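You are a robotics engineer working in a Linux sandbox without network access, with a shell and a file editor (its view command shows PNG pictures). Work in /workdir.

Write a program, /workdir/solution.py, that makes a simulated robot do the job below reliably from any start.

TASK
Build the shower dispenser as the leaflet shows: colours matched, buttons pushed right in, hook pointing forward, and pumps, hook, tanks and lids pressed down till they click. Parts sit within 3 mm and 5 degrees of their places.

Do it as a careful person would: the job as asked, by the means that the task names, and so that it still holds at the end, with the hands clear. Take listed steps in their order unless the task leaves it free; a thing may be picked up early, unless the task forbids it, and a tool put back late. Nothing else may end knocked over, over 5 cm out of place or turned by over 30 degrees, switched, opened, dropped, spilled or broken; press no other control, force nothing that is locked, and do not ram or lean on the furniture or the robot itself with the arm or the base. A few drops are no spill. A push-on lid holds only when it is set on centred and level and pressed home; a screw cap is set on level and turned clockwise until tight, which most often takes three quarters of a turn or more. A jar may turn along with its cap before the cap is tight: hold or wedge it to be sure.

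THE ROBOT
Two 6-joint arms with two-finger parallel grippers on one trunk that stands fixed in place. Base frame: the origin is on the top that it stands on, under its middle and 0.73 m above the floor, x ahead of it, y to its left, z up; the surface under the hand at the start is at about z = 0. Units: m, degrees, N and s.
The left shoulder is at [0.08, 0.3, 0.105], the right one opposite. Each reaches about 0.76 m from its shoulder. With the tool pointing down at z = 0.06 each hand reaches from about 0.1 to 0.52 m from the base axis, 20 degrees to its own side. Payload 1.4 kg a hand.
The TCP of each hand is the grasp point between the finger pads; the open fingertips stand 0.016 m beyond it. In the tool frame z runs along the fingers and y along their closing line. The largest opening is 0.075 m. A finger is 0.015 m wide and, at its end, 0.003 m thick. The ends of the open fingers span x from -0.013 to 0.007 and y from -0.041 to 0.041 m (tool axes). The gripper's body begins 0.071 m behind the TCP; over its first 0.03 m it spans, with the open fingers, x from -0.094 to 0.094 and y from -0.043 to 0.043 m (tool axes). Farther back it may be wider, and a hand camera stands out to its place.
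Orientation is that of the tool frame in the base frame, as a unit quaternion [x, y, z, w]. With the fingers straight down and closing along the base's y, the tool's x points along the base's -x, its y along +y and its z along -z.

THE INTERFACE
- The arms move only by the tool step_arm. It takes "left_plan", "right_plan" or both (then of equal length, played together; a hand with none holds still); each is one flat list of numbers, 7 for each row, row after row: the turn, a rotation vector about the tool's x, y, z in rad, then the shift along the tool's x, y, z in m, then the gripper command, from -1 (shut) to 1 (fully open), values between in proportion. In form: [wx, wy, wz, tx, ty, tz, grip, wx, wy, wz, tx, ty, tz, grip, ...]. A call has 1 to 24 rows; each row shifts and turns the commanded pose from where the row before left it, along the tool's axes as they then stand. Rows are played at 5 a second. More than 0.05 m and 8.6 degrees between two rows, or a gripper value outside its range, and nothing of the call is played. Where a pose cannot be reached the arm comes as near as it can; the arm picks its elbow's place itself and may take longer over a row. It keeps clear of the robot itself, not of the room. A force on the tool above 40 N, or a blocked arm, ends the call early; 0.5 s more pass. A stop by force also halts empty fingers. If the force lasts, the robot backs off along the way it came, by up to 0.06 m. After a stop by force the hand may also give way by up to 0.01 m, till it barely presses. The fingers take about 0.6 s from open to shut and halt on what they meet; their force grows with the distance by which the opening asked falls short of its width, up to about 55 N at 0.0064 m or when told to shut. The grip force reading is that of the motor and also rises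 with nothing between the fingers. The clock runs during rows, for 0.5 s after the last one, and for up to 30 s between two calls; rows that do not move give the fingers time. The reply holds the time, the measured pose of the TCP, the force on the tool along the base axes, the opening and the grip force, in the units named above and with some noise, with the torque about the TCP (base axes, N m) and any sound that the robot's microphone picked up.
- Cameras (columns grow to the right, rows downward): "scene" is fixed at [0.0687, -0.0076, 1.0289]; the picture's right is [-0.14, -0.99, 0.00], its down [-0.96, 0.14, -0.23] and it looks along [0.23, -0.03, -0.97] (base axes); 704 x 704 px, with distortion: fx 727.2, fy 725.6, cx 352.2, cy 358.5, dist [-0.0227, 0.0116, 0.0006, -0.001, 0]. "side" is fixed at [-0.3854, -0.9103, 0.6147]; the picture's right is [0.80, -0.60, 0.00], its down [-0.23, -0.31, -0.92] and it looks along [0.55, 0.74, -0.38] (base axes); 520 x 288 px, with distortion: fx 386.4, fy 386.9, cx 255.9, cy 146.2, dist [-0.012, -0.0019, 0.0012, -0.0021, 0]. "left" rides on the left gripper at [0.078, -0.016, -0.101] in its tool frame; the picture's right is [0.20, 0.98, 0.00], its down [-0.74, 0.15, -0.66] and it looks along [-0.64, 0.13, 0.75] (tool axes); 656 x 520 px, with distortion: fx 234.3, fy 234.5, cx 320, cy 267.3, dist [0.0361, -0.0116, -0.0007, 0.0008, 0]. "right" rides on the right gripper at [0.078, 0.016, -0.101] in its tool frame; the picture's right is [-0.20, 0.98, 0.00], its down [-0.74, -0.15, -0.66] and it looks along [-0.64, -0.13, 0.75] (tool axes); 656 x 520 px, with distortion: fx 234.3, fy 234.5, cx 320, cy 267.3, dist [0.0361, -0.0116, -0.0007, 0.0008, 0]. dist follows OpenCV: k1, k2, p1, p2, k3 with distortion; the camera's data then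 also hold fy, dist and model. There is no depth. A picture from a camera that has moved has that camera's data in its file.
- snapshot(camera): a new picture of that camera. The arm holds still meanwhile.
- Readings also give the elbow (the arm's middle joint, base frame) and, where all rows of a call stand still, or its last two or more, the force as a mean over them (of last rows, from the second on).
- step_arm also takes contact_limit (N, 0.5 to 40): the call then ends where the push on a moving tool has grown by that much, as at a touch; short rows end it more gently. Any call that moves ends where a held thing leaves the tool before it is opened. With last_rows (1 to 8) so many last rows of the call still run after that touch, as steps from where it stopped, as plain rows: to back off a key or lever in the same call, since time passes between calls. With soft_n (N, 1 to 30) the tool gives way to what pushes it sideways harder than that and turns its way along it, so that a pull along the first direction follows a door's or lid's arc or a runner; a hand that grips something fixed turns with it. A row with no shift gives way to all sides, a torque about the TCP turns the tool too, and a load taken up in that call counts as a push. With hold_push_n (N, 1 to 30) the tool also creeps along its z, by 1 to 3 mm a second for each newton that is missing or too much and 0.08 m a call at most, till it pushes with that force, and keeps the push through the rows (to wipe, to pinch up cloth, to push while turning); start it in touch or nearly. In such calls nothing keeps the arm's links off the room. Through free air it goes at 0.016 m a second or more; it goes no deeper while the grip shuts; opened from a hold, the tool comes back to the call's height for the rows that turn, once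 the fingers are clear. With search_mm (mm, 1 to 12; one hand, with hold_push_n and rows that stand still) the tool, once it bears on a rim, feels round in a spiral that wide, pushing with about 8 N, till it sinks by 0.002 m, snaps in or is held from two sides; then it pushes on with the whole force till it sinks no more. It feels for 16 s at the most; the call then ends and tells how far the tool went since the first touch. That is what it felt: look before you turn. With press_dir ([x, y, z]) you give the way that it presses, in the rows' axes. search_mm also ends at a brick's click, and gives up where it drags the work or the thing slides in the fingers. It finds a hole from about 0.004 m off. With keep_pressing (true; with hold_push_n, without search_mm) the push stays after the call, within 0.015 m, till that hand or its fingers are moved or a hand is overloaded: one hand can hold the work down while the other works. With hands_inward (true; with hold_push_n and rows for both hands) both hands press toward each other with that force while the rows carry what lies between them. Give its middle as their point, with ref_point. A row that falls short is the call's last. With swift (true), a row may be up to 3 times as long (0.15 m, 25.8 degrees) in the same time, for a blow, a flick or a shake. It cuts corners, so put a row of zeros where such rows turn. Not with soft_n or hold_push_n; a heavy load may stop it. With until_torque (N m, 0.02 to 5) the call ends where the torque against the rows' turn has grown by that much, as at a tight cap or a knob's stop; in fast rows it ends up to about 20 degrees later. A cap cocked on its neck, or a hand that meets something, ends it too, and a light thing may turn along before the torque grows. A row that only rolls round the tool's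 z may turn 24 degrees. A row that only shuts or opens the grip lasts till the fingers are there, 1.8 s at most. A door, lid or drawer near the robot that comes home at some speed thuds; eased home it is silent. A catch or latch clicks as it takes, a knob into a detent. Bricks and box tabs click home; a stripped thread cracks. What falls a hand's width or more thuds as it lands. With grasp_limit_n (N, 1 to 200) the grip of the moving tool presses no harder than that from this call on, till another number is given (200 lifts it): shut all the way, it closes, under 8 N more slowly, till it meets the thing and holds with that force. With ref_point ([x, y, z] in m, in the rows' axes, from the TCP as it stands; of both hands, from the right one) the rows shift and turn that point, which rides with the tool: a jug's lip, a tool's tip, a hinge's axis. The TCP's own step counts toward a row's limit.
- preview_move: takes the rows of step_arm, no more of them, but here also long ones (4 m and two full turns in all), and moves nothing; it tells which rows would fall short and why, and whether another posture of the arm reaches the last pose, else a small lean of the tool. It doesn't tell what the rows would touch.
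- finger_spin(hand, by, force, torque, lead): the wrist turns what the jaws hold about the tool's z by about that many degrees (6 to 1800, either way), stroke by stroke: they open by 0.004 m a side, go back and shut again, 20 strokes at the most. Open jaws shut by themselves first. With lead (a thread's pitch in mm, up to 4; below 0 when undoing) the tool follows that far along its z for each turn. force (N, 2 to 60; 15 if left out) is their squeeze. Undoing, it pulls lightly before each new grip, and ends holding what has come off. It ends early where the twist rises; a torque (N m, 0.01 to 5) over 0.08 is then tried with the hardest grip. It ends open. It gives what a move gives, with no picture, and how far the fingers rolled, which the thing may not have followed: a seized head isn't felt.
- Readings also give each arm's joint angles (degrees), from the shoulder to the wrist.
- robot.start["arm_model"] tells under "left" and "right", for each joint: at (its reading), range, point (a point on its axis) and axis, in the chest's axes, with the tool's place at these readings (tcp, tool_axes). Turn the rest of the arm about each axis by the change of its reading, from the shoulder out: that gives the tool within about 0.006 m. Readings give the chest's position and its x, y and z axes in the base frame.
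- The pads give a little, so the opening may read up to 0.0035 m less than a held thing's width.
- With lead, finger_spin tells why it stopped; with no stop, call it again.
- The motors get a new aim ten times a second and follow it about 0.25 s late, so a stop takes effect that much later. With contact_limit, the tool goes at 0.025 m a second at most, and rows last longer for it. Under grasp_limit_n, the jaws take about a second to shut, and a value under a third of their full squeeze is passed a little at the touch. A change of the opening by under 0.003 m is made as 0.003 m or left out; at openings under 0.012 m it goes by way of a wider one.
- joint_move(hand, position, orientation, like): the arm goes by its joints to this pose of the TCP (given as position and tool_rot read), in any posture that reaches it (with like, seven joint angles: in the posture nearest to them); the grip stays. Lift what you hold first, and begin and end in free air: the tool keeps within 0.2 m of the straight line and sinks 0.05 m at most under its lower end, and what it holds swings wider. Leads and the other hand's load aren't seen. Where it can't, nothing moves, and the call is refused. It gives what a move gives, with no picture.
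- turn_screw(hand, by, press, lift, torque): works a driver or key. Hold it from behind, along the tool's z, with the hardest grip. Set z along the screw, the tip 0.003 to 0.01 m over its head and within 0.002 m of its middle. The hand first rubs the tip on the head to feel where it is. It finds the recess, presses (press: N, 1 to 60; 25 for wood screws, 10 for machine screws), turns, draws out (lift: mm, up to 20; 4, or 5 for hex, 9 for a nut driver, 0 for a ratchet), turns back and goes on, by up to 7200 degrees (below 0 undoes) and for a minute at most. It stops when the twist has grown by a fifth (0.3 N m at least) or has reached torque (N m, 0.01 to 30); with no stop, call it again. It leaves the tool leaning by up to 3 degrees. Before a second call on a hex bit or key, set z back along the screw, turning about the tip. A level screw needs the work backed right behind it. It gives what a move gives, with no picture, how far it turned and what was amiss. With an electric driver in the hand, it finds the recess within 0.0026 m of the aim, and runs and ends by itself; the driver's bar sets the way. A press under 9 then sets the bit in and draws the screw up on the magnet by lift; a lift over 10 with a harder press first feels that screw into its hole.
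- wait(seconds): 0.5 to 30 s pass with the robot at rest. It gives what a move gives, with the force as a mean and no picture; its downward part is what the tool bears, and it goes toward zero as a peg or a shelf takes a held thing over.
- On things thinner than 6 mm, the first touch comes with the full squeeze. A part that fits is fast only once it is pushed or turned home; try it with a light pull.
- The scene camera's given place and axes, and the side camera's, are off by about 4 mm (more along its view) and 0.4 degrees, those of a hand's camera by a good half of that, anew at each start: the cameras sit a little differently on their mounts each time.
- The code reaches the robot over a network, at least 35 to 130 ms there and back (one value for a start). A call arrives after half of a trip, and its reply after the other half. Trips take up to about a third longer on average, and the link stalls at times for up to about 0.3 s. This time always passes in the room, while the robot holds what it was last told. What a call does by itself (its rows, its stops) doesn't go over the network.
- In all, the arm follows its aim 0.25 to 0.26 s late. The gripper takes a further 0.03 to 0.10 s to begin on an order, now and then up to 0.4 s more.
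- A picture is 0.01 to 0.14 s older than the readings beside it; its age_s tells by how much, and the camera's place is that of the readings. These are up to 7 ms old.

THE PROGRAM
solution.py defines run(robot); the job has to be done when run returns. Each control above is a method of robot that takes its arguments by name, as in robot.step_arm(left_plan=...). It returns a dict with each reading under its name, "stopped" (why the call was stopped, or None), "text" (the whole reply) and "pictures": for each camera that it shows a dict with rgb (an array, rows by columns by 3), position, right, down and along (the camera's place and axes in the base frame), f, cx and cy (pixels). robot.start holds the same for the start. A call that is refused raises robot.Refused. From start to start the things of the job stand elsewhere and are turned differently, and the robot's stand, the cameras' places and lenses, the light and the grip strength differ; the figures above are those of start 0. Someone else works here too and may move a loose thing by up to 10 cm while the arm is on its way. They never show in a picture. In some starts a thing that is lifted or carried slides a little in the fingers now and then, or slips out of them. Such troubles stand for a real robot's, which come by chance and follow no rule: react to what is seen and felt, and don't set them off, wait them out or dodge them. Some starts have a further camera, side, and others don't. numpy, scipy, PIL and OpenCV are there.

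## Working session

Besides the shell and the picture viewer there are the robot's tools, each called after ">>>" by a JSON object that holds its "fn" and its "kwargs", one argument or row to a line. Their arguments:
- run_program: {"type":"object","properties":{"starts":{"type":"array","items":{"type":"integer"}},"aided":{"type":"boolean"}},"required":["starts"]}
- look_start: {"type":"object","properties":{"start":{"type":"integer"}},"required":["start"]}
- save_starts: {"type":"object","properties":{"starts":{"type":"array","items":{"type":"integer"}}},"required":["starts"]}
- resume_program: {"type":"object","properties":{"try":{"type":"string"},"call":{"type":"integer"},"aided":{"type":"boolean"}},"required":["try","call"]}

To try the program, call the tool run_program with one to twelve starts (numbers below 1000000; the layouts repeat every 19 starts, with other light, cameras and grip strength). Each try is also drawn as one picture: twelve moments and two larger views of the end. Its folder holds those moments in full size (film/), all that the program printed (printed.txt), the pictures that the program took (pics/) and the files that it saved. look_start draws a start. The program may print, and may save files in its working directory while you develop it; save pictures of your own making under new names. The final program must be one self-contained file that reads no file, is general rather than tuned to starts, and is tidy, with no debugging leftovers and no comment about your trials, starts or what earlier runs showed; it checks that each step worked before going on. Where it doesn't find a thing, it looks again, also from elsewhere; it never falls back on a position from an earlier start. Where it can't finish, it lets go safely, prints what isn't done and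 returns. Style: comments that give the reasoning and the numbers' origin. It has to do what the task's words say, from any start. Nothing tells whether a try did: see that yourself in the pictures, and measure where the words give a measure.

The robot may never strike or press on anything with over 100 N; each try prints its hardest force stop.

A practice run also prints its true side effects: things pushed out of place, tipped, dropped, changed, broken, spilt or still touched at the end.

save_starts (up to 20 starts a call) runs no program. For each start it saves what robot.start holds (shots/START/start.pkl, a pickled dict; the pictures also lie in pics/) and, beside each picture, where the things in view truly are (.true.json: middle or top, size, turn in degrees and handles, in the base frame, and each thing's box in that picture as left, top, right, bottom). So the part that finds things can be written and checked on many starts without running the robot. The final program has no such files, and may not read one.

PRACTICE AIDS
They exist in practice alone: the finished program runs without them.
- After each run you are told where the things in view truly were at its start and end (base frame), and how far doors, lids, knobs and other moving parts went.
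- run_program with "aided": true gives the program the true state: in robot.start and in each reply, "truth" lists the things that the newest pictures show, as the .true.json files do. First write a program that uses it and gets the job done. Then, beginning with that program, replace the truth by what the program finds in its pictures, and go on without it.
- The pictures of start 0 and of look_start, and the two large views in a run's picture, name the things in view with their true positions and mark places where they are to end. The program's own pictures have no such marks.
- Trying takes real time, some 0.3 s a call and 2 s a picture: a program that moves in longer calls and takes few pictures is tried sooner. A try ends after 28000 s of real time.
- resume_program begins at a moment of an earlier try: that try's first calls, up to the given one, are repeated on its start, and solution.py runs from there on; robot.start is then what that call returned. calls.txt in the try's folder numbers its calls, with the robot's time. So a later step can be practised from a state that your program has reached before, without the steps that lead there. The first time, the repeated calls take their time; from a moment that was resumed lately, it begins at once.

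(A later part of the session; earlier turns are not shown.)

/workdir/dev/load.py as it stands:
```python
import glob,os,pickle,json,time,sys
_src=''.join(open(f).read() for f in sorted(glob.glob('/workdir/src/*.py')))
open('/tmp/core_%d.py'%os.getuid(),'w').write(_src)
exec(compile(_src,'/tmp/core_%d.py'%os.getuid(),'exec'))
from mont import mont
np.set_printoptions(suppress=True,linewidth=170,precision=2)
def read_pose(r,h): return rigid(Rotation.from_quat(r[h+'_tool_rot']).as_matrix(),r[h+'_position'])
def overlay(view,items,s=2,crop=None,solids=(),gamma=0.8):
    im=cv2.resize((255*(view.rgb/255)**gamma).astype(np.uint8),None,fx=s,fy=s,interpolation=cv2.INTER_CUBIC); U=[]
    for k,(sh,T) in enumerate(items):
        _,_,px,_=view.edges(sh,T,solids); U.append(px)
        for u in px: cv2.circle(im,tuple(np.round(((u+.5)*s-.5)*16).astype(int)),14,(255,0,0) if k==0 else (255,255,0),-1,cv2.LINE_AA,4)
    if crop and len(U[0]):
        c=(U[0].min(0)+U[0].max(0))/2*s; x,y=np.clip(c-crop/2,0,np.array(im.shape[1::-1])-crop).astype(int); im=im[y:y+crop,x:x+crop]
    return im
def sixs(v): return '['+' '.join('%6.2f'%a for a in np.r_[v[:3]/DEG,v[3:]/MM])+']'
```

```bash
cd /workdir && cat src/f_bench.py src/d_space.py
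```

```text
# --------------------------------------------------------------------------
# The bench: where everything is, as far as the pictures have shown it.
# --------------------------------------------------------------------------

BODY, LEAFLET = body_shape(), leaflet_shape()
LEAFLET_LEAN = about(Y, 30 * DEG)
BOARD = ([-136, -347, 0], [144, 373, BOARD_TOP])
# The robot's own foot plates and columns, and the foot of the camera's pole.
POLE = box([-250, -70, 130], [20, 70, 600])
STANDS = [box([-80, -55, 0], [52, 55, 130])] + [
    box([x0, 300 * side - wide, 0], [x1, 300 * side + wide, z]) for side in (1, -1)
    for x0, x1, wide, z in ((20, 100, 102, 6), (15, 105, 45, 110))]
LEVEL = spread([0.3, 0.3, 4], [3, 3, 0.3])  # how unsure a part is that lies flat,
TIPPED = spread([9, 9, 4], [3, 3, 4])       # and one that may lean on something
FOUND = 0.42                                # true fits score 0.5 to 0.9, false ones under 0.35


def box_corners(pose, half):
    return carry(pose, block(-half, half))


class Bench:
    def __init__(self):
        self.body, self.leaflet, self.clutter = None, None, []
        self.parts = [Part(PUMP) for _ in COLOURS] + [Part(HOOK)] + [
            Part(kind, colour) for kind in (BUTTON, TANK, LID) for colour in COLOURS]

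    # ----- What is where

    def others(self, *without):
        return [part for part in self.parts if part.pose is not None and part not in without]

    def ground(self):
        return [box([-500, -900, -50], [900, 900, 0]), box(*BOARD, self.body)]

    def fixtures(self):
        body = [([FRONT, -111, 0], [40.5, 111, DECK]), ([36.5, -85, 0], [40.5, 107, PLATE_TOP]),
                ([-52, 88, 0], [53, 122, 20]), ([-52, -122, 0], [53, -88, 20])]  # the last two: its jig
        if self.leaflet is None:  # then all that is behind the board is kept clear
            leaflet = box([0, -400, 0], [150, 400, 304], self.body @ shift(0.16 * X) @ LEAFLET_LEAN)
        else:
            leaflet = box([0, -210, 0], [150, 210, 304], self.leaflet)
        return [box(*corners, self.body) for corners in body] + [leaflet, POLE] + STANDS + self.clutter

    def obstacles(self, *without):
        """Every box, the table and the board first."""
        return self.ground() + self.fixtures() + [one for part in self.others(*without)
                                                  for one in part.boxes()]

    def solids(self, *without):
        """What may hide a part."""
        return placed(BODY, self.body) + [one for part in self.others(*without)
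                                          for one in placed(part.shape, part.pose)]

    def height(self, points):
        """Of the ground under these points."""
        local = carry(inverse(self.body), np.atleast_2d(points))[:, :2] / MM
        return ((local > BOARD[0][:2]) & (local < BOARD[1][:2])).all(1) * BOARD_TOP * MM

    def seats(self, part):
        """The free places where this part belongs."""
        columns = [BAY[part.colour]] if part.colour else BAY.values() if part.kind is PUMP else [0]
        seats = [self.body @ shift(part.kind.seat + y * MM * Y) for y in columns]
        taken = [other.seat for other in self.parts if other.seat is not None and other is not part]
        return [seat for seat in seats if not any(np.allclose(seat, one) for one in taken)]

    # ----- Finding things

    def find_body(self, view):
        """Its pink stripe is tried on every pink patch of about that size."""
        stripe, fits = np.array([-29.5, BAY["pink"], DECK]) * MM, []
        for points, area in view.blobs("pink", stripe[2], np.ones(view.size[::-1], np.uint8)):
            if 200 < area / MM ** 2 < 1200:
                poses = shift(points.mean(0)) @ turns(120) @ shift(-stripe)
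                fits += [fit([view], BODY, pose, spread([0.1, 0.1, 2], [4, 4, 3]))
                         for pose in sweep(view, BODY, poses, (6 * MM, 6 * MM))[:1]]
        best = max(fits, key=lambda one: one.score, default=None)
        if best is not None and best.score > FOUND:
            heading = np.arctan2(best.pose[1, 0], best.pose[0, 0])
            self.body = shift(best.pose[:3, 3] * [1, 1, 0]) @ about(Z, heading)
        return self.body is not None

    def locate(self, view, sigma, frame):
        """Correct a view's pose by the body and the parts that are home in it."""
        shape = Shape.joined([(BODY, np.eye(4))] + [(part.shape, inverse(self.body) @ part.pose)
                                                    for part in self.parts if part.home])
        loose = [one for part in self.others() if not part.home for one in placed(part.shape, part.pose)]
        return fit([view], shape, self.body, sigma, frame, loose)

    def find_surroundings(self, view):
        """The leaflet, somewhere behind the board, and the cloth beside it."""
        poses = self.body @ shift(0.18 * X) @ about(Z, np.arange(-24, 25, 2) * DEG) @ LEAFLET_LEAN
        fits = [fit([view], LEAFLET, pose, spread([0.1, 0.5, 1.5], [5, 5, 0.3]), solids=self.solids())
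                for pose in sweep(view, LEAFLET, poses, (0.06, 0.18), self.solids())[:2]]
        best = max(fits, key=lambda one: one.score, default=None)
        if best is not None and best.score > 0.3:
            self.leaflet = best.pose
        for points, area in view.blobs("yellow", 0.025, self.work_area(view)):
            if area > 0.06 ** 2:
                middle, size, angle = cv2.minAreaRect(points[:, :2].astype(np.float32))
                # Its ragged, soft fringe may be brushed; the heap is up to 7 cm high.
                self.clutter.append((shift([*middle, 0.03]) @ about(Z, angle * DEG),
                                     np.r_[np.multiply(size, 0.4), 0.03]))

    def work_area(self, view):
        middle = self.body[1, 3]
        return view.outline(block([0.03, middle - 0.62, 0], [0.68, middle + 0.62, 0.001]))

    def unexplained(self, view):
        """The pixels of the work area that no known thing covers."""
        known = [box_corners(*one) for one in self.fixtures()[:2] + STANDS[1:]]
        known += [part.corners() for part in self.others()]
        if self.leaflet is not None:
            known.append(carry(self.leaflet, LEAFLET.corners))
        covered = np.max([view.outline(corners) for corners in known], 0)
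        return self.work_area(view) & (1 - cv2.dilate(covered, np.ones((3, 3), np.uint8)))

    def lay(self, view, part, pose):
        """Move a pose along the line of sight until the part just touches the ground."""
        ray = pose[:3, 3] - view.pose[:3, 3]
        points = carry(pose, np.vstack([part.shape.points, part.shape.corners]))
        return shift(ray * (self.height(points) - points[:, 2]).max() / min(ray[2], -0.03)) @ pose

    def level(self, view, part, guess):
        """The pose nearest to a guess in which a part lies flat, along the line of sight."""
        kind = part.kind
        ups = np.array([rest[2, :3] @ twin[:3, :3].T for rest, _ in kind.rests for twin in kind.twins])
        up = guess[:3, :3] @ ups[(ups @ guess[2, :3]).argmax()]
        righting = spin(unit(np.cross(up, Z)) * np.arccos(min(up[2], 1)))
        flat = shift(guess[:3, 3]) @ righting @ rigid(guess[:3, :3])
        rise = self.height(flat[:3, 3])[0] - carry(flat, part.shape.corners)[:, 2].min()
        ray = flat[:3, 3] - view.pose[:3, 3]
        return shift(ray * rise / min(ray[2], -0.03)) @ flat

    def refit(self, view, part, guess):
        """Fit a loose part near a guess: lying flat, unless leaning explains it better."""
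        solids, balls = self.solids(part), part.kind.balls
        flat = fit([view], part.shape, self.level(view, part, guess), LEVEL, solids=solids)
        astride = np.ptp(self.height(carry(flat.pose, part.shape.corners))) > 0
        touching = box_gaps(carry(flat.pose, balls[:, :3]), balls[:, 3], self.obstacles(part)[2:]).min() < 0
        if not astride and not touching:
            return flat
        tipped = fit([view], part.shape, guess, TIPPED, solids=solids)
        laid = self.lay(view, part, tipped.pose) if astride else tipped.pose
        tipped = fit([view], part.shape, laid, spread(2, [1.5, 1.5, 0.7]), solids=solids)
        # A part across the board's edge is as likely to lean as not.
        return tipped if tipped.score > flat.score + (0.03 if astride else 0.12) else flat

    def candidates(self, view, part, allowed):
        """Fits of a part to the unexplained patches of its colour, likeliest first."""
        kind, solids, fits = part.kind, self.solids(part), []
        look = part.colour or ("black" if kind is PUMP else "grey")
        face = np.prod(np.sort(2 * kind.half)[1:])
        # Pale wood is nearly grey, so patches of the hook must be grey beyond doubt.
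        for points, area in view.blobs(look, BOARD_TOP * MM + kind.half.min(), allowed,
                                       0.75 if kind is HOOK else 0.5):
            if not 0.08 < area / face < 6:
                continue
            span = np.minimum(np.ptp(points[:, :2], axis=0) / 3 + kind.half.max() / 2, 0.055)
            under = self.height(points.mean(0))[0]
            for number, (rest, period) in enumerate(kind.rests):
                poses = kind.lying(rest, period, 10)
                spot = view.at_height(view.project(points.mean(0)), under + poses[0, 2, 3])[0]
                for pose in sweep(view, part.shape, shift([*spot[:2], under]) @ poses, span, solids)[:2]:
                    found = fit([view], part.shape, pose, LEVEL, solids=solids)
                    found.score -= 0.05 * (number >= kind.usual)
                    fits.append(found)
        return sorted(fits, key=lambda one: -one.merit)

    def find_parts(self, view):
        """Look for the parts that have no place. Large ones go first and hide their pixels."""
        tried = {}
        for part in sorted(self.parts, key=lambda part: -part.kind.half.prod()):
            if part.pose is not None or part.held:
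                continue
            allowed = self.unexplained(view)
            if part.name not in tried:
                tried[part.name] = self.candidates(view, part, allowed)
            fits = [one for one in tried[part.name] if one.count > 12
                    and sample(allowed, view.project(one.pose[None, None, :3, 3])).all()]
            fits = [self.refit(view, part, one.pose) for one in fits[:3] if one.merit >= 0.7 * fits[0].merit]
            best = max(fits, key=lambda one: one.merit, default=None)
            if best is not None and best.score > FOUND and best.merit > 8:
                part.pose = best.pose
            part.debug = [round(one.score, 2) for one in fits]

    def review(self, view, close):
        """Check the loose parts in plain sight. Returns those that are nowhere in this view."""
        doubtful = {}
        for part in [part for part in self.others() if part.seat is None]:
            sight = view.sees(carry(part.pose, part.shape.points), self.solids(part)).mean()
            if sight < 0.6 or close and length(part.pose[:3, 3] - view.pose[:3, 3]) > 0.28:
                continue
            # Only from close by can a button's 38 mm be told from its 36 mm.
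            guesses = turns(4)[:2 if close and part.kind is BUTTON else 1]
            found = max((self.refit(view, part, part.pose @ turn) for turn in guesses),
                        key=lambda one: one.score)
            part.debug = found.score
            if found.score < FOUND:
                doubtful[part], part.pose = part.pose, None
            elif close or apart(found.pose, part.pose)[0] > 5 * MM:
                part.pose = found.pose
        self.find_parts(view)
        lost = [part for part in doubtful if part.pose is None]
        for part in lost:
            part.pose = doubtful[part]
        return lost


# --------------------------------------------------------------------------
# Room to move: the arm is a set of balls, and everything else a set of boxes.
# --------------------------------------------------------------------------

def hand_balls():
    """Rows of x, y, z, radius in the tool frame, and which finger carries each ball."""
    rows = []
    # A finger is a wedge: z, its thickness there, and x of its slanting back edge.
    for z, thick, back in ((14.5, 3.3, -7), (7, 4.5, -14), (-2, 6, -21), (-11, 7.5, -29),
                           (-22, 12, -38), (-35, 17.5, -48), (-52, 25, -60)):
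        radius = thick / 2
        rows += [(x, side * radius, z, radius, side) for side in (1, -1)
                 for x in np.linspace(back + radius, 6 - radius, 3)]
    # The rest is padded by 4 mm or more, as the pose is less sure far from the TCP.
    rows += [(x, y, -80, 21, 0) for x in (-78, -52, -27, -3) for y in (-26, 0, 26)]  # palm
    rows += [(-44, 0, z, 38, 0) for z in (-115, -145, -175)]                         # roll motor
    rows += [(78, y, -101, 24, 0) for y in (-14, 14)]                                # camera
    rows += [(x, 0, -118, 22, 0) for x in (15, 45)]                                  # its stalk
    rows = np.array(rows)
    return rows[:, :4] * MM, rows[:, 4]


HAND_BALLS, FINGER_OF_BALL = hand_balls()
FORE_BALLS = np.array([(0, 0, z, 0.045) for z in (0.1, 0.15, 0.2, 0.25)])
WRIST_BALLS = np.array([(x, 0, WRIST, 0.04) for x in (-0.045, 0, 0.045)])
NO_LOAD = np.zeros((0, 4))
LEVER = np.array([0.4, 0.4, 0.35, 0.25, 0.2, 0.1])  # about how far a radian moves the hand


def hand_points(gap):
    return HAND_BALLS[:, :3] + np.multiply.outer(np.multiply.outer(gap / 2, FINGER_OF_BALL), Y)


def box(low, high, frame=np.eye(4)):
    """A box, as its middle's pose and half sizes, from two corners in mm."""
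    low, high = np.multiply(low, MM), np.multiply(high, MM)
    return frame @ shift((low + high) / 2), (high - low) / 2


def box_gaps(points, radii, boxes):
    """The least gap between sets of balls (... x n x 3) and each box: ... x boxes."""
    flat = np.ascontiguousarray(points.reshape(-1, 3).T, np.float32)
    back = inverse(np.array([pose for pose, _ in boxes])).astype(np.float32)
    gaps = []
    for frame, (_, half) in zip(back, boxes):
        out = abs(frame[:3, :3] @ flat + frame[:3, 3:]) - half[:, None].astype(np.float32)
        gap = np.sqrt((np.maximum(out, 0) ** 2).sum(0)) + np.minimum(out.max(0), 0)
        gaps.append((gap.reshape(points.shape[:-1]) - radii).min(-1))
    return np.stack(gaps, -1)


def arm_balls(base, q, gap, load=NO_LOAD):
    """Middles and radii of the balls of a hand, its load, its wrist and its forearm."""
    _, fore, wrist, tool = links(base, q)
    groups = [(tool, hand_points(gap)), (tool, load[:, :3]), (wrist, WRIST_BALLS[:, :3]),
              (fore, FORE_BALLS[:, :3])]
    return (np.concatenate([carry(frame, middles) for frame, middles in groups], -2),
            np.concatenate([HAND_BALLS, load, WRIST_BALLS, FORE_BALLS])[:, 3])


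def route(start, goal, room, rng):
    """Joint waypoints from start to goal, or None: a roadmap whose edges are tried lazily."""
    def far(a, b):
        return length((a - b) * LEVER)

    ends = np.array([start, goal])
    at_ends, least = room(ends), min(limit_gap(ends).min(), 0)

    def free(q):
        # 25 mm cover the sag and the corners that the lagging arm cuts. The ends may
        # have less, and from there the room must grow.
        need = (at_ends - 2 * MM + 0.1 * far(q[:, None], ends)).min(1)
        return (room(q) >= np.minimum(need, 25 * MM)) & (limit_gap(q) >= least)

    if free(np.linspace(start, goal, int(far(start, goal) / 0.012) + 2)).all():
        return ends
    share = np.clip(rng.uniform(-0.3, 1.3, (500, 1)), 0, 1)
    noise = rng.normal([0, -0.6, -0.3, 0.3, 0, 0], 0.6, (500, 6)) * rng.uniform(0.1, 0.9, (500, 1))
    nodes = np.clip(start + share * (goal - start) + noise, LOWEST + 3 * DEG, HIGHEST - 3 * DEG)
    nodes = np.vstack([ends, nodes[free(nodes)][:120]])
    cost, tried = far(nodes[:, None], nodes) + 0.03, set()
    for _ in range(600):
        before = dijkstra(cost, indices=0, return_predecessors=True)[1]
        chain = [1]
        while chain[0] > 0:
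            chain.insert(0, before[chain[0]])
        if chain[0] < 0:
            break
        for a, b in sorted(set(zip(chain, chain[1:])) - tried):
            tried.add((a, b))
            if not free(np.linspace(nodes[a], nodes[b], int(cost[a, b] / 0.012))).all():
                cost[a, b] = cost[b, a] = np.inf
                break
        else:
            return nodes[chain]
    return None
```

```bash
cd /workdir && cat dev/trace.py dev/rec.py dev/x5.py dev/build.py dev/looks.py; wc runs/012_start21/trace.txt runs/012_start19/trace.txt
```

```text
import os,pickle,time,traceback,functools
from rec import Rec
np.set_printoptions(suppress=True,linewidth=200,precision=2)
def sixs(v): return '['+' '.join('%5.2f'%a for a in np.r_[v[:3]/DEG,v[3:]/MM])+']'
_tr=[None,None]
def T(*a):
    r=_tr[1]; line=('%4d %6.1f '%(r.n,r.time) if r is not None else '')+' '.join(str(x) for x in a)
    if _tr[0] is None: print(line)
    else: _tr[0].write(line+'\n'); _tr[0].flush()
def wrap(cls,name,before=None,after=None):
    f=getattr(cls,name)
    @functools.wraps(f)
    def g(*a,**k):
        c=before(*a,**k) if before else None; t=time.process_time()
        r=f(*a,**k)
        if after: after(r,c,time.process_time()-t,*a,**k)
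        return r
    setattr(cls,name,g)
_loc=[]
wrap(Bench,'locate',after=lambda r,c,t,*a:_loc.append(r))
wrap(Job,'register',before=lambda s,arm,v:(_loc.clear(),arm.tool())[1],after=lambda r,c,t,s,arm,v:T('  reg',arm.hand,r,'%.2f/%d x%d'%(_loc[-1].score,_loc[-1].count,len(_loc)),sixs(untwist(inverse(c)@arm.tool())),'%.1fs'%t))
def true_of(p,P):
    """the true entry nearest to pose P, with its centre in the program's frame"""
    R=_tr[1]
    if R is None or not R.truth: return None
    nm={'pump':'pump unit','hook':'flannel hook'}.get(p.kind.name)
    c=[t for t in R.truth if t['name']==nm or (p.colour and t['name'].startswith(p.colour) and t['name'].endswith(p.kind.name))]
    B=[t for t in R.start['truth'] if t['name']=='dispenser body'][0]['centre']
    ctr=carry(inverse(_job[0].bench.body)@P,np.array([[-0.0125,0,0.0015]])*(p.kind is HOOK))[0]
    c=[(np.array(t['centre'])-[B[0],B[1],0],t) for t in c]
    if not c: return None
    x,t=min(c,key=lambda a:length(a[0]-ctr))
    return 'true %s tilt %s yaw %s, est-true %s'%(np.round(x/MM),t['tilt'],t['yaw'],np.round((ctr-x)/MM,1))
_job=[None]
def rel(P): return sixs(untwist(inverse(_job[0].bench.body)@P))
def pstr(P): P=inverse(_job[0].bench.body)@P; return '%s up%s'%(np.round(P[:3,3]/MM),np.round(P[2,:3],2))
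wrap(Job,'find_in_hand',before=lambda s,arm,v:arm.grasp,after=lambda r,c,t,s,arm,v:T('  hand %.2f/%d'%(s.debug.score,s.debug.count),sixs(untwist(shift(-PAD*Z)@inverse(arm.grasp)@c@shift(PAD*Z))),'gap %.1f'%(arm.gap/MM)))
wrap(Job,'look',after=lambda r,c,t,s,arm:arm.part is not None and T('   ',true_of(arm.part,arm.tool()@inverse(arm.grasp))))
wrap(Arm,'settle',before=lambda s,*a:_tr[1].n,after=lambda r,c,t,s,g,b,ax,p,w:T('  settle x%d'%(_tr[1].n-c),'%.1f'%(s.aside(g,ax,p)/MM),sixs(untwist(inverse(g)@s.tool()))))
wrap(Arm,'glide',after=lambda r,c,t,s,g,*a:T('  glide',(s.tool()[:3,3]-g[:3,3])/MM,'F',s.force))
wrap(Arm,'set_fingers',after=lambda r,c,t,s,g,**k:T('  fingers %.1f -> %.1f'%(g/MM,s.gap/MM),_tr[1].last[s.hand+'_grip_force']))
wrap(Plan,'pick',after=lambda r,c,t,s,*a,**k:T(' pick',s.part.name,pstr(s.part.pose),'cost %.1f'%r[0],r[1].hand,'lean %.0f'%(np.arccos(np.clip(-r[2][2,2],-1,1))/DEG),'w%.0f'%(s.kind.widths[r[3]]/MM),'%.1fs'%t,true_of(s.part,s.part.pose)))
wrap(Plan,'place',after=lambda r,c,t,s,arm:T(' place','SEAT' if r[0].seat is not None else 'stage',pstr(r[1]),'lean %.0f'%(np.arccos(np.clip(-(r[1]@arm.grasp)[2,2],-1,1))/DEG)))
wrap(Bench,'review',after=lambda r,c,t,s,v,close:T('  review',close,'lost',[p.name for p in r],'missing',[p.name for p in s.parts if p.pose is None and not p.held],'%.1fs'%t))
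def odd(r):
    return ' | '.join(l for l in r['text'].split('\n') if not l.startswith(('time','left_','right_','chest','left joints','right joints','truth','stops so far')))
wrap(Arm,'take',after=lambda r,c,t,s,rep:odd(rep) and _tr[1] is not None and T('  TEXT',odd(rep)[:400]))
def save_state(job,arm=None):
    R=job.robot; parts=job.bench.parts
    os.makedirs('st',exist_ok=True); st=dict(arm=None if arm is None else job.arms.index(arm),scene=job.scene,rng=job.rng,bench={k:v for k,v in vars(job.bench).items() if k!='parts'},
        parts=[{k:v for k,v in vars(p).items() if k not in('kind','shape','debug')} for p in parts],
        arms=[{k:(parts.index(v) if k=='part' and v is not None else v) for k,v in vars(a).items() if k!='robot'} for a in job.arms],start=R.start.get('truth'))
    pickle.dump(st,open('st/%s_%d.pkl'%('state' if arm is None else 'look',R.n),'wb'))
def load_state(R,path):
    st=pickle.load(open(path,'rb')); job=Job.__new__(Job); job.robot=R; job.bench=Bench(); job.scene=st['scene']; job.rng=st['rng']
    vars(job.bench).update(st['bench'])
    for p,d in zip(job.bench.parts,st['parts']): vars(p).update(d)
    job.arms=[]
    for d in st['arms']:
        a=Arm.__new__(Arm); vars(a).update(d); a.robot=R
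        if a.part is not None: a.part=job.bench.parts[a.part]
        job.arms.append(a)
    R.start=dict(R.start,truth=st['start']); _job[0]=job; job.looker=None if st.get('arm') is None else job.arms[st['arm']]
    return job
wrap(Job,'look',before=lambda s,arm:save_state(s,arm))
wrap(Arm,'bear',after=lambda r,c,t,s,g,w,p,F:T('  bear %.0f'%length(F),(carry(s.tool(),p[None])-carry(g,p[None]))[0]/MM,'F',s.force,'lag %.1f'%(abs(s.aim-s.q).max()/DEG)))
wrap(Job,'measure',after=lambda r,c,t,s,p,v:T('  measure %.1f %.2f/%d'%(r/MM,s.debug.score,s.debug.count),sixs(untwist(inverse(p.seat)@p.pose)),true_of(p,p.pose)))
wrap(Job,'sink',before=lambda s,arm,st,*a:T(' gate',sixs(untwist(inverse(shift(st.out*(arm.part.kind.carried+3*MM))@a[0]@inverse(arm.grasp))@arm.tool()@inverse(arm.grasp)))),after=lambda r,c,t,s,arm,st,*a:T(' sink',r,((arm.tool()@inverse(arm.grasp))[:3,3]-st.pose[:3,3])/MM))
wrap(Job,'best_push',after=lambda r,c,t,s,p,seat:T(' push',p.name,r.arm.hand,'cost %.1f lean %.0f'%(r.cost,between(r.tool[:3,2],-Z)/DEG),'%.1fs'%t))
wrap(Job,'report',before=lambda s,tr:T('TROUBLE',tr))
wrap(Job,'advance',before=lambda s,w:(save_state(s),T('ADVANCE',[p.name for p in w])))
"""dev wrapper: records every call, and can replay them."""
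import pickle,cv2,numpy as np,os,time
def pack(r):
    r=dict(r)
    if 'pictures' in r: r['pictures']={c:dict(p,rgb=cv2.imencode('.png',p['rgb'],[cv2.IMWRITE_PNG_COMPRESSION,1])[1]) for c,p in r['pictures'].items()}
    return r
def unpack(r):
    r=dict(r)
    if 'pictures' in r: r['pictures']={c:dict(p,rgb=cv2.imdecode(p['rgb'],1)) for c,p in r['pictures'].items()}
    return r
class Rec:
    def __init__(s,robot,n0=0):
        s.robot=robot; s.start=robot.start; s.Refused=robot.Refused; s.f=open('log.pkl','wb'); s.n=n0; s.last=robot.start; s.truth=robot.start.get('truth'); s.time=0
        s.put(('start',{'n0':n0},pack(robot.start)))
    def put(s,x): pickle.dump(x,s.f); s.f.flush()
    def __getattr__(s,name):
        if name.startswith('__'): raise AttributeError(name)
        def call(**k):
            r=getattr(s.robot,name)(**k); s.n+=1; s.put((name,k,pack(r)))
            if 'left_position' in r: s.last=r; s.time=r['time']
            if r.get('truth'): s.truth=r['truth']
            return r
        return call
def load_log(d):
    L=[]; f=open(os.path.join(d,'log.pkl'),'rb')
    while True:
        try: L.append(pickle.load(f))
        except Exception: return L
class End(BaseException): pass
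class Replay:
    class Refused(Exception): pass
    def __init__(s,d,n=0,stop=None):
        s.L=load_log(d); s.start=unpack(s.L[0][2]); s.n0=s.L[0][1].get('n0',0); s.n=s.n0; s.stop=stop or len(s.L)-1+s.n0; s.last=s.start; s.truth=s.start.get('truth'); s.time=0
    def __getattr__(s,name):
        if name.startswith('__'): raise AttributeError(name)
        def call(**k):
            if s.n>=s.stop: raise End('end')
            s.n+=1; nm,kk,r=s.L[s.n-s.n0]
            if nm!=name or set(k)!=set(kk): raise End(f'call {s.n} differs: {nm} {list(kk)} vs {name} {list(k)}')
            if 'left_position' in r: s.last=r; s.time=r['time']
            if r.get('truth'): s.truth=r['truth']
            return unpack(r)
        return call
def run(robot):
    R=Rec(robot); _tr[:]=[open('trace.txt','w'),R]; job=_job[0]=Job(R)
    try: job.work(); T('DONE')
    except Exception: T(traceback.format_exc()); print('failed')
import glob,sys
src=''.join(open(f).read() for f in sorted(glob.glob('/workdir/src/*.py')))
if len(sys.argv)>1: src+='\n\nimport sys; sys.path.insert(0,"/workdir/dev")\n'+open('/workdir/dev/trace.py').read()+'\n'+open('/workdir/dev/'+sys.argv[1]).read()
open('/workdir/solution.py','w').write(src); print(len(src.splitlines()),'lines')
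"""python3 looks.py RUN n1 n2 ... : redo these looks with the present code (n = number of the snapshot call)"""
from load import *
import rec,load
exec(open('trace.py').read(),vars(load)); from load import *; from load import _tr,_job
def redo(d,n,L=None):
    R=rec.Replay(d) if L is None else L; R.n=n-1; _tr[:]=[None,R]
    job=load_state(R,f'{d}/st/look_{n-1}.pkl'); load.save_state=lambda *a:None
    return job,job.looker,job.look(job.looker)
def show(job,arm,v,s=1.5,crop=None):
    b=job.bench; items=[(BODY,b.body)]+[(p.shape,p.pose) for p in b.others()]
    im=overlay(v,items,s,gamma=0.7); so=v.solids; v.solids=placed(finger_shape(arm.gap),arm.tool(),-0.5*MM)
    for sh,P,col in ([(arm.part.shape,arm.tool()@inverse(arm.grasp),(0,255,255))] if arm.part else [])+[(finger_shape(arm.gap),arm.tool(),(0,255,0))]:
        for u in v.edges(sh,P)[2]: cv2.circle(im,tuple(np.round(((u+.5)*s-.5)*16).astype(int)),14,col,-1,cv2.LINE_AA,4)
    v.solids=so
    if crop:
        c=v.project(carry(arm.tool(),np.array([[0,0,0.01]])))[0]*s; x,y=np.clip(c-crop/2,0,np.array(im.shape[1::-1])-crop).astype(int); im=im[y:y+crop,x:x+crop]
    return im
if __name__=='__main__':
    d=sys.argv[1]; R=rec.Replay(d); ims=[]; ns=[int(a) for a in sys.argv[2:] if a.isdigit()]; zoom='z' in sys.argv
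    for n in ns: ims.append(show(*redo(d,n,R),*((2.5,600) if zoom else (1.4,None))))
    mont(ims,3 if zoom else 2,'../v/a.png',ns)
  284  3739 20678 runs/012_start21/trace.txt
  213  2774 15778 runs/012_start19/trace.txt
  497  6513 36456 total
```

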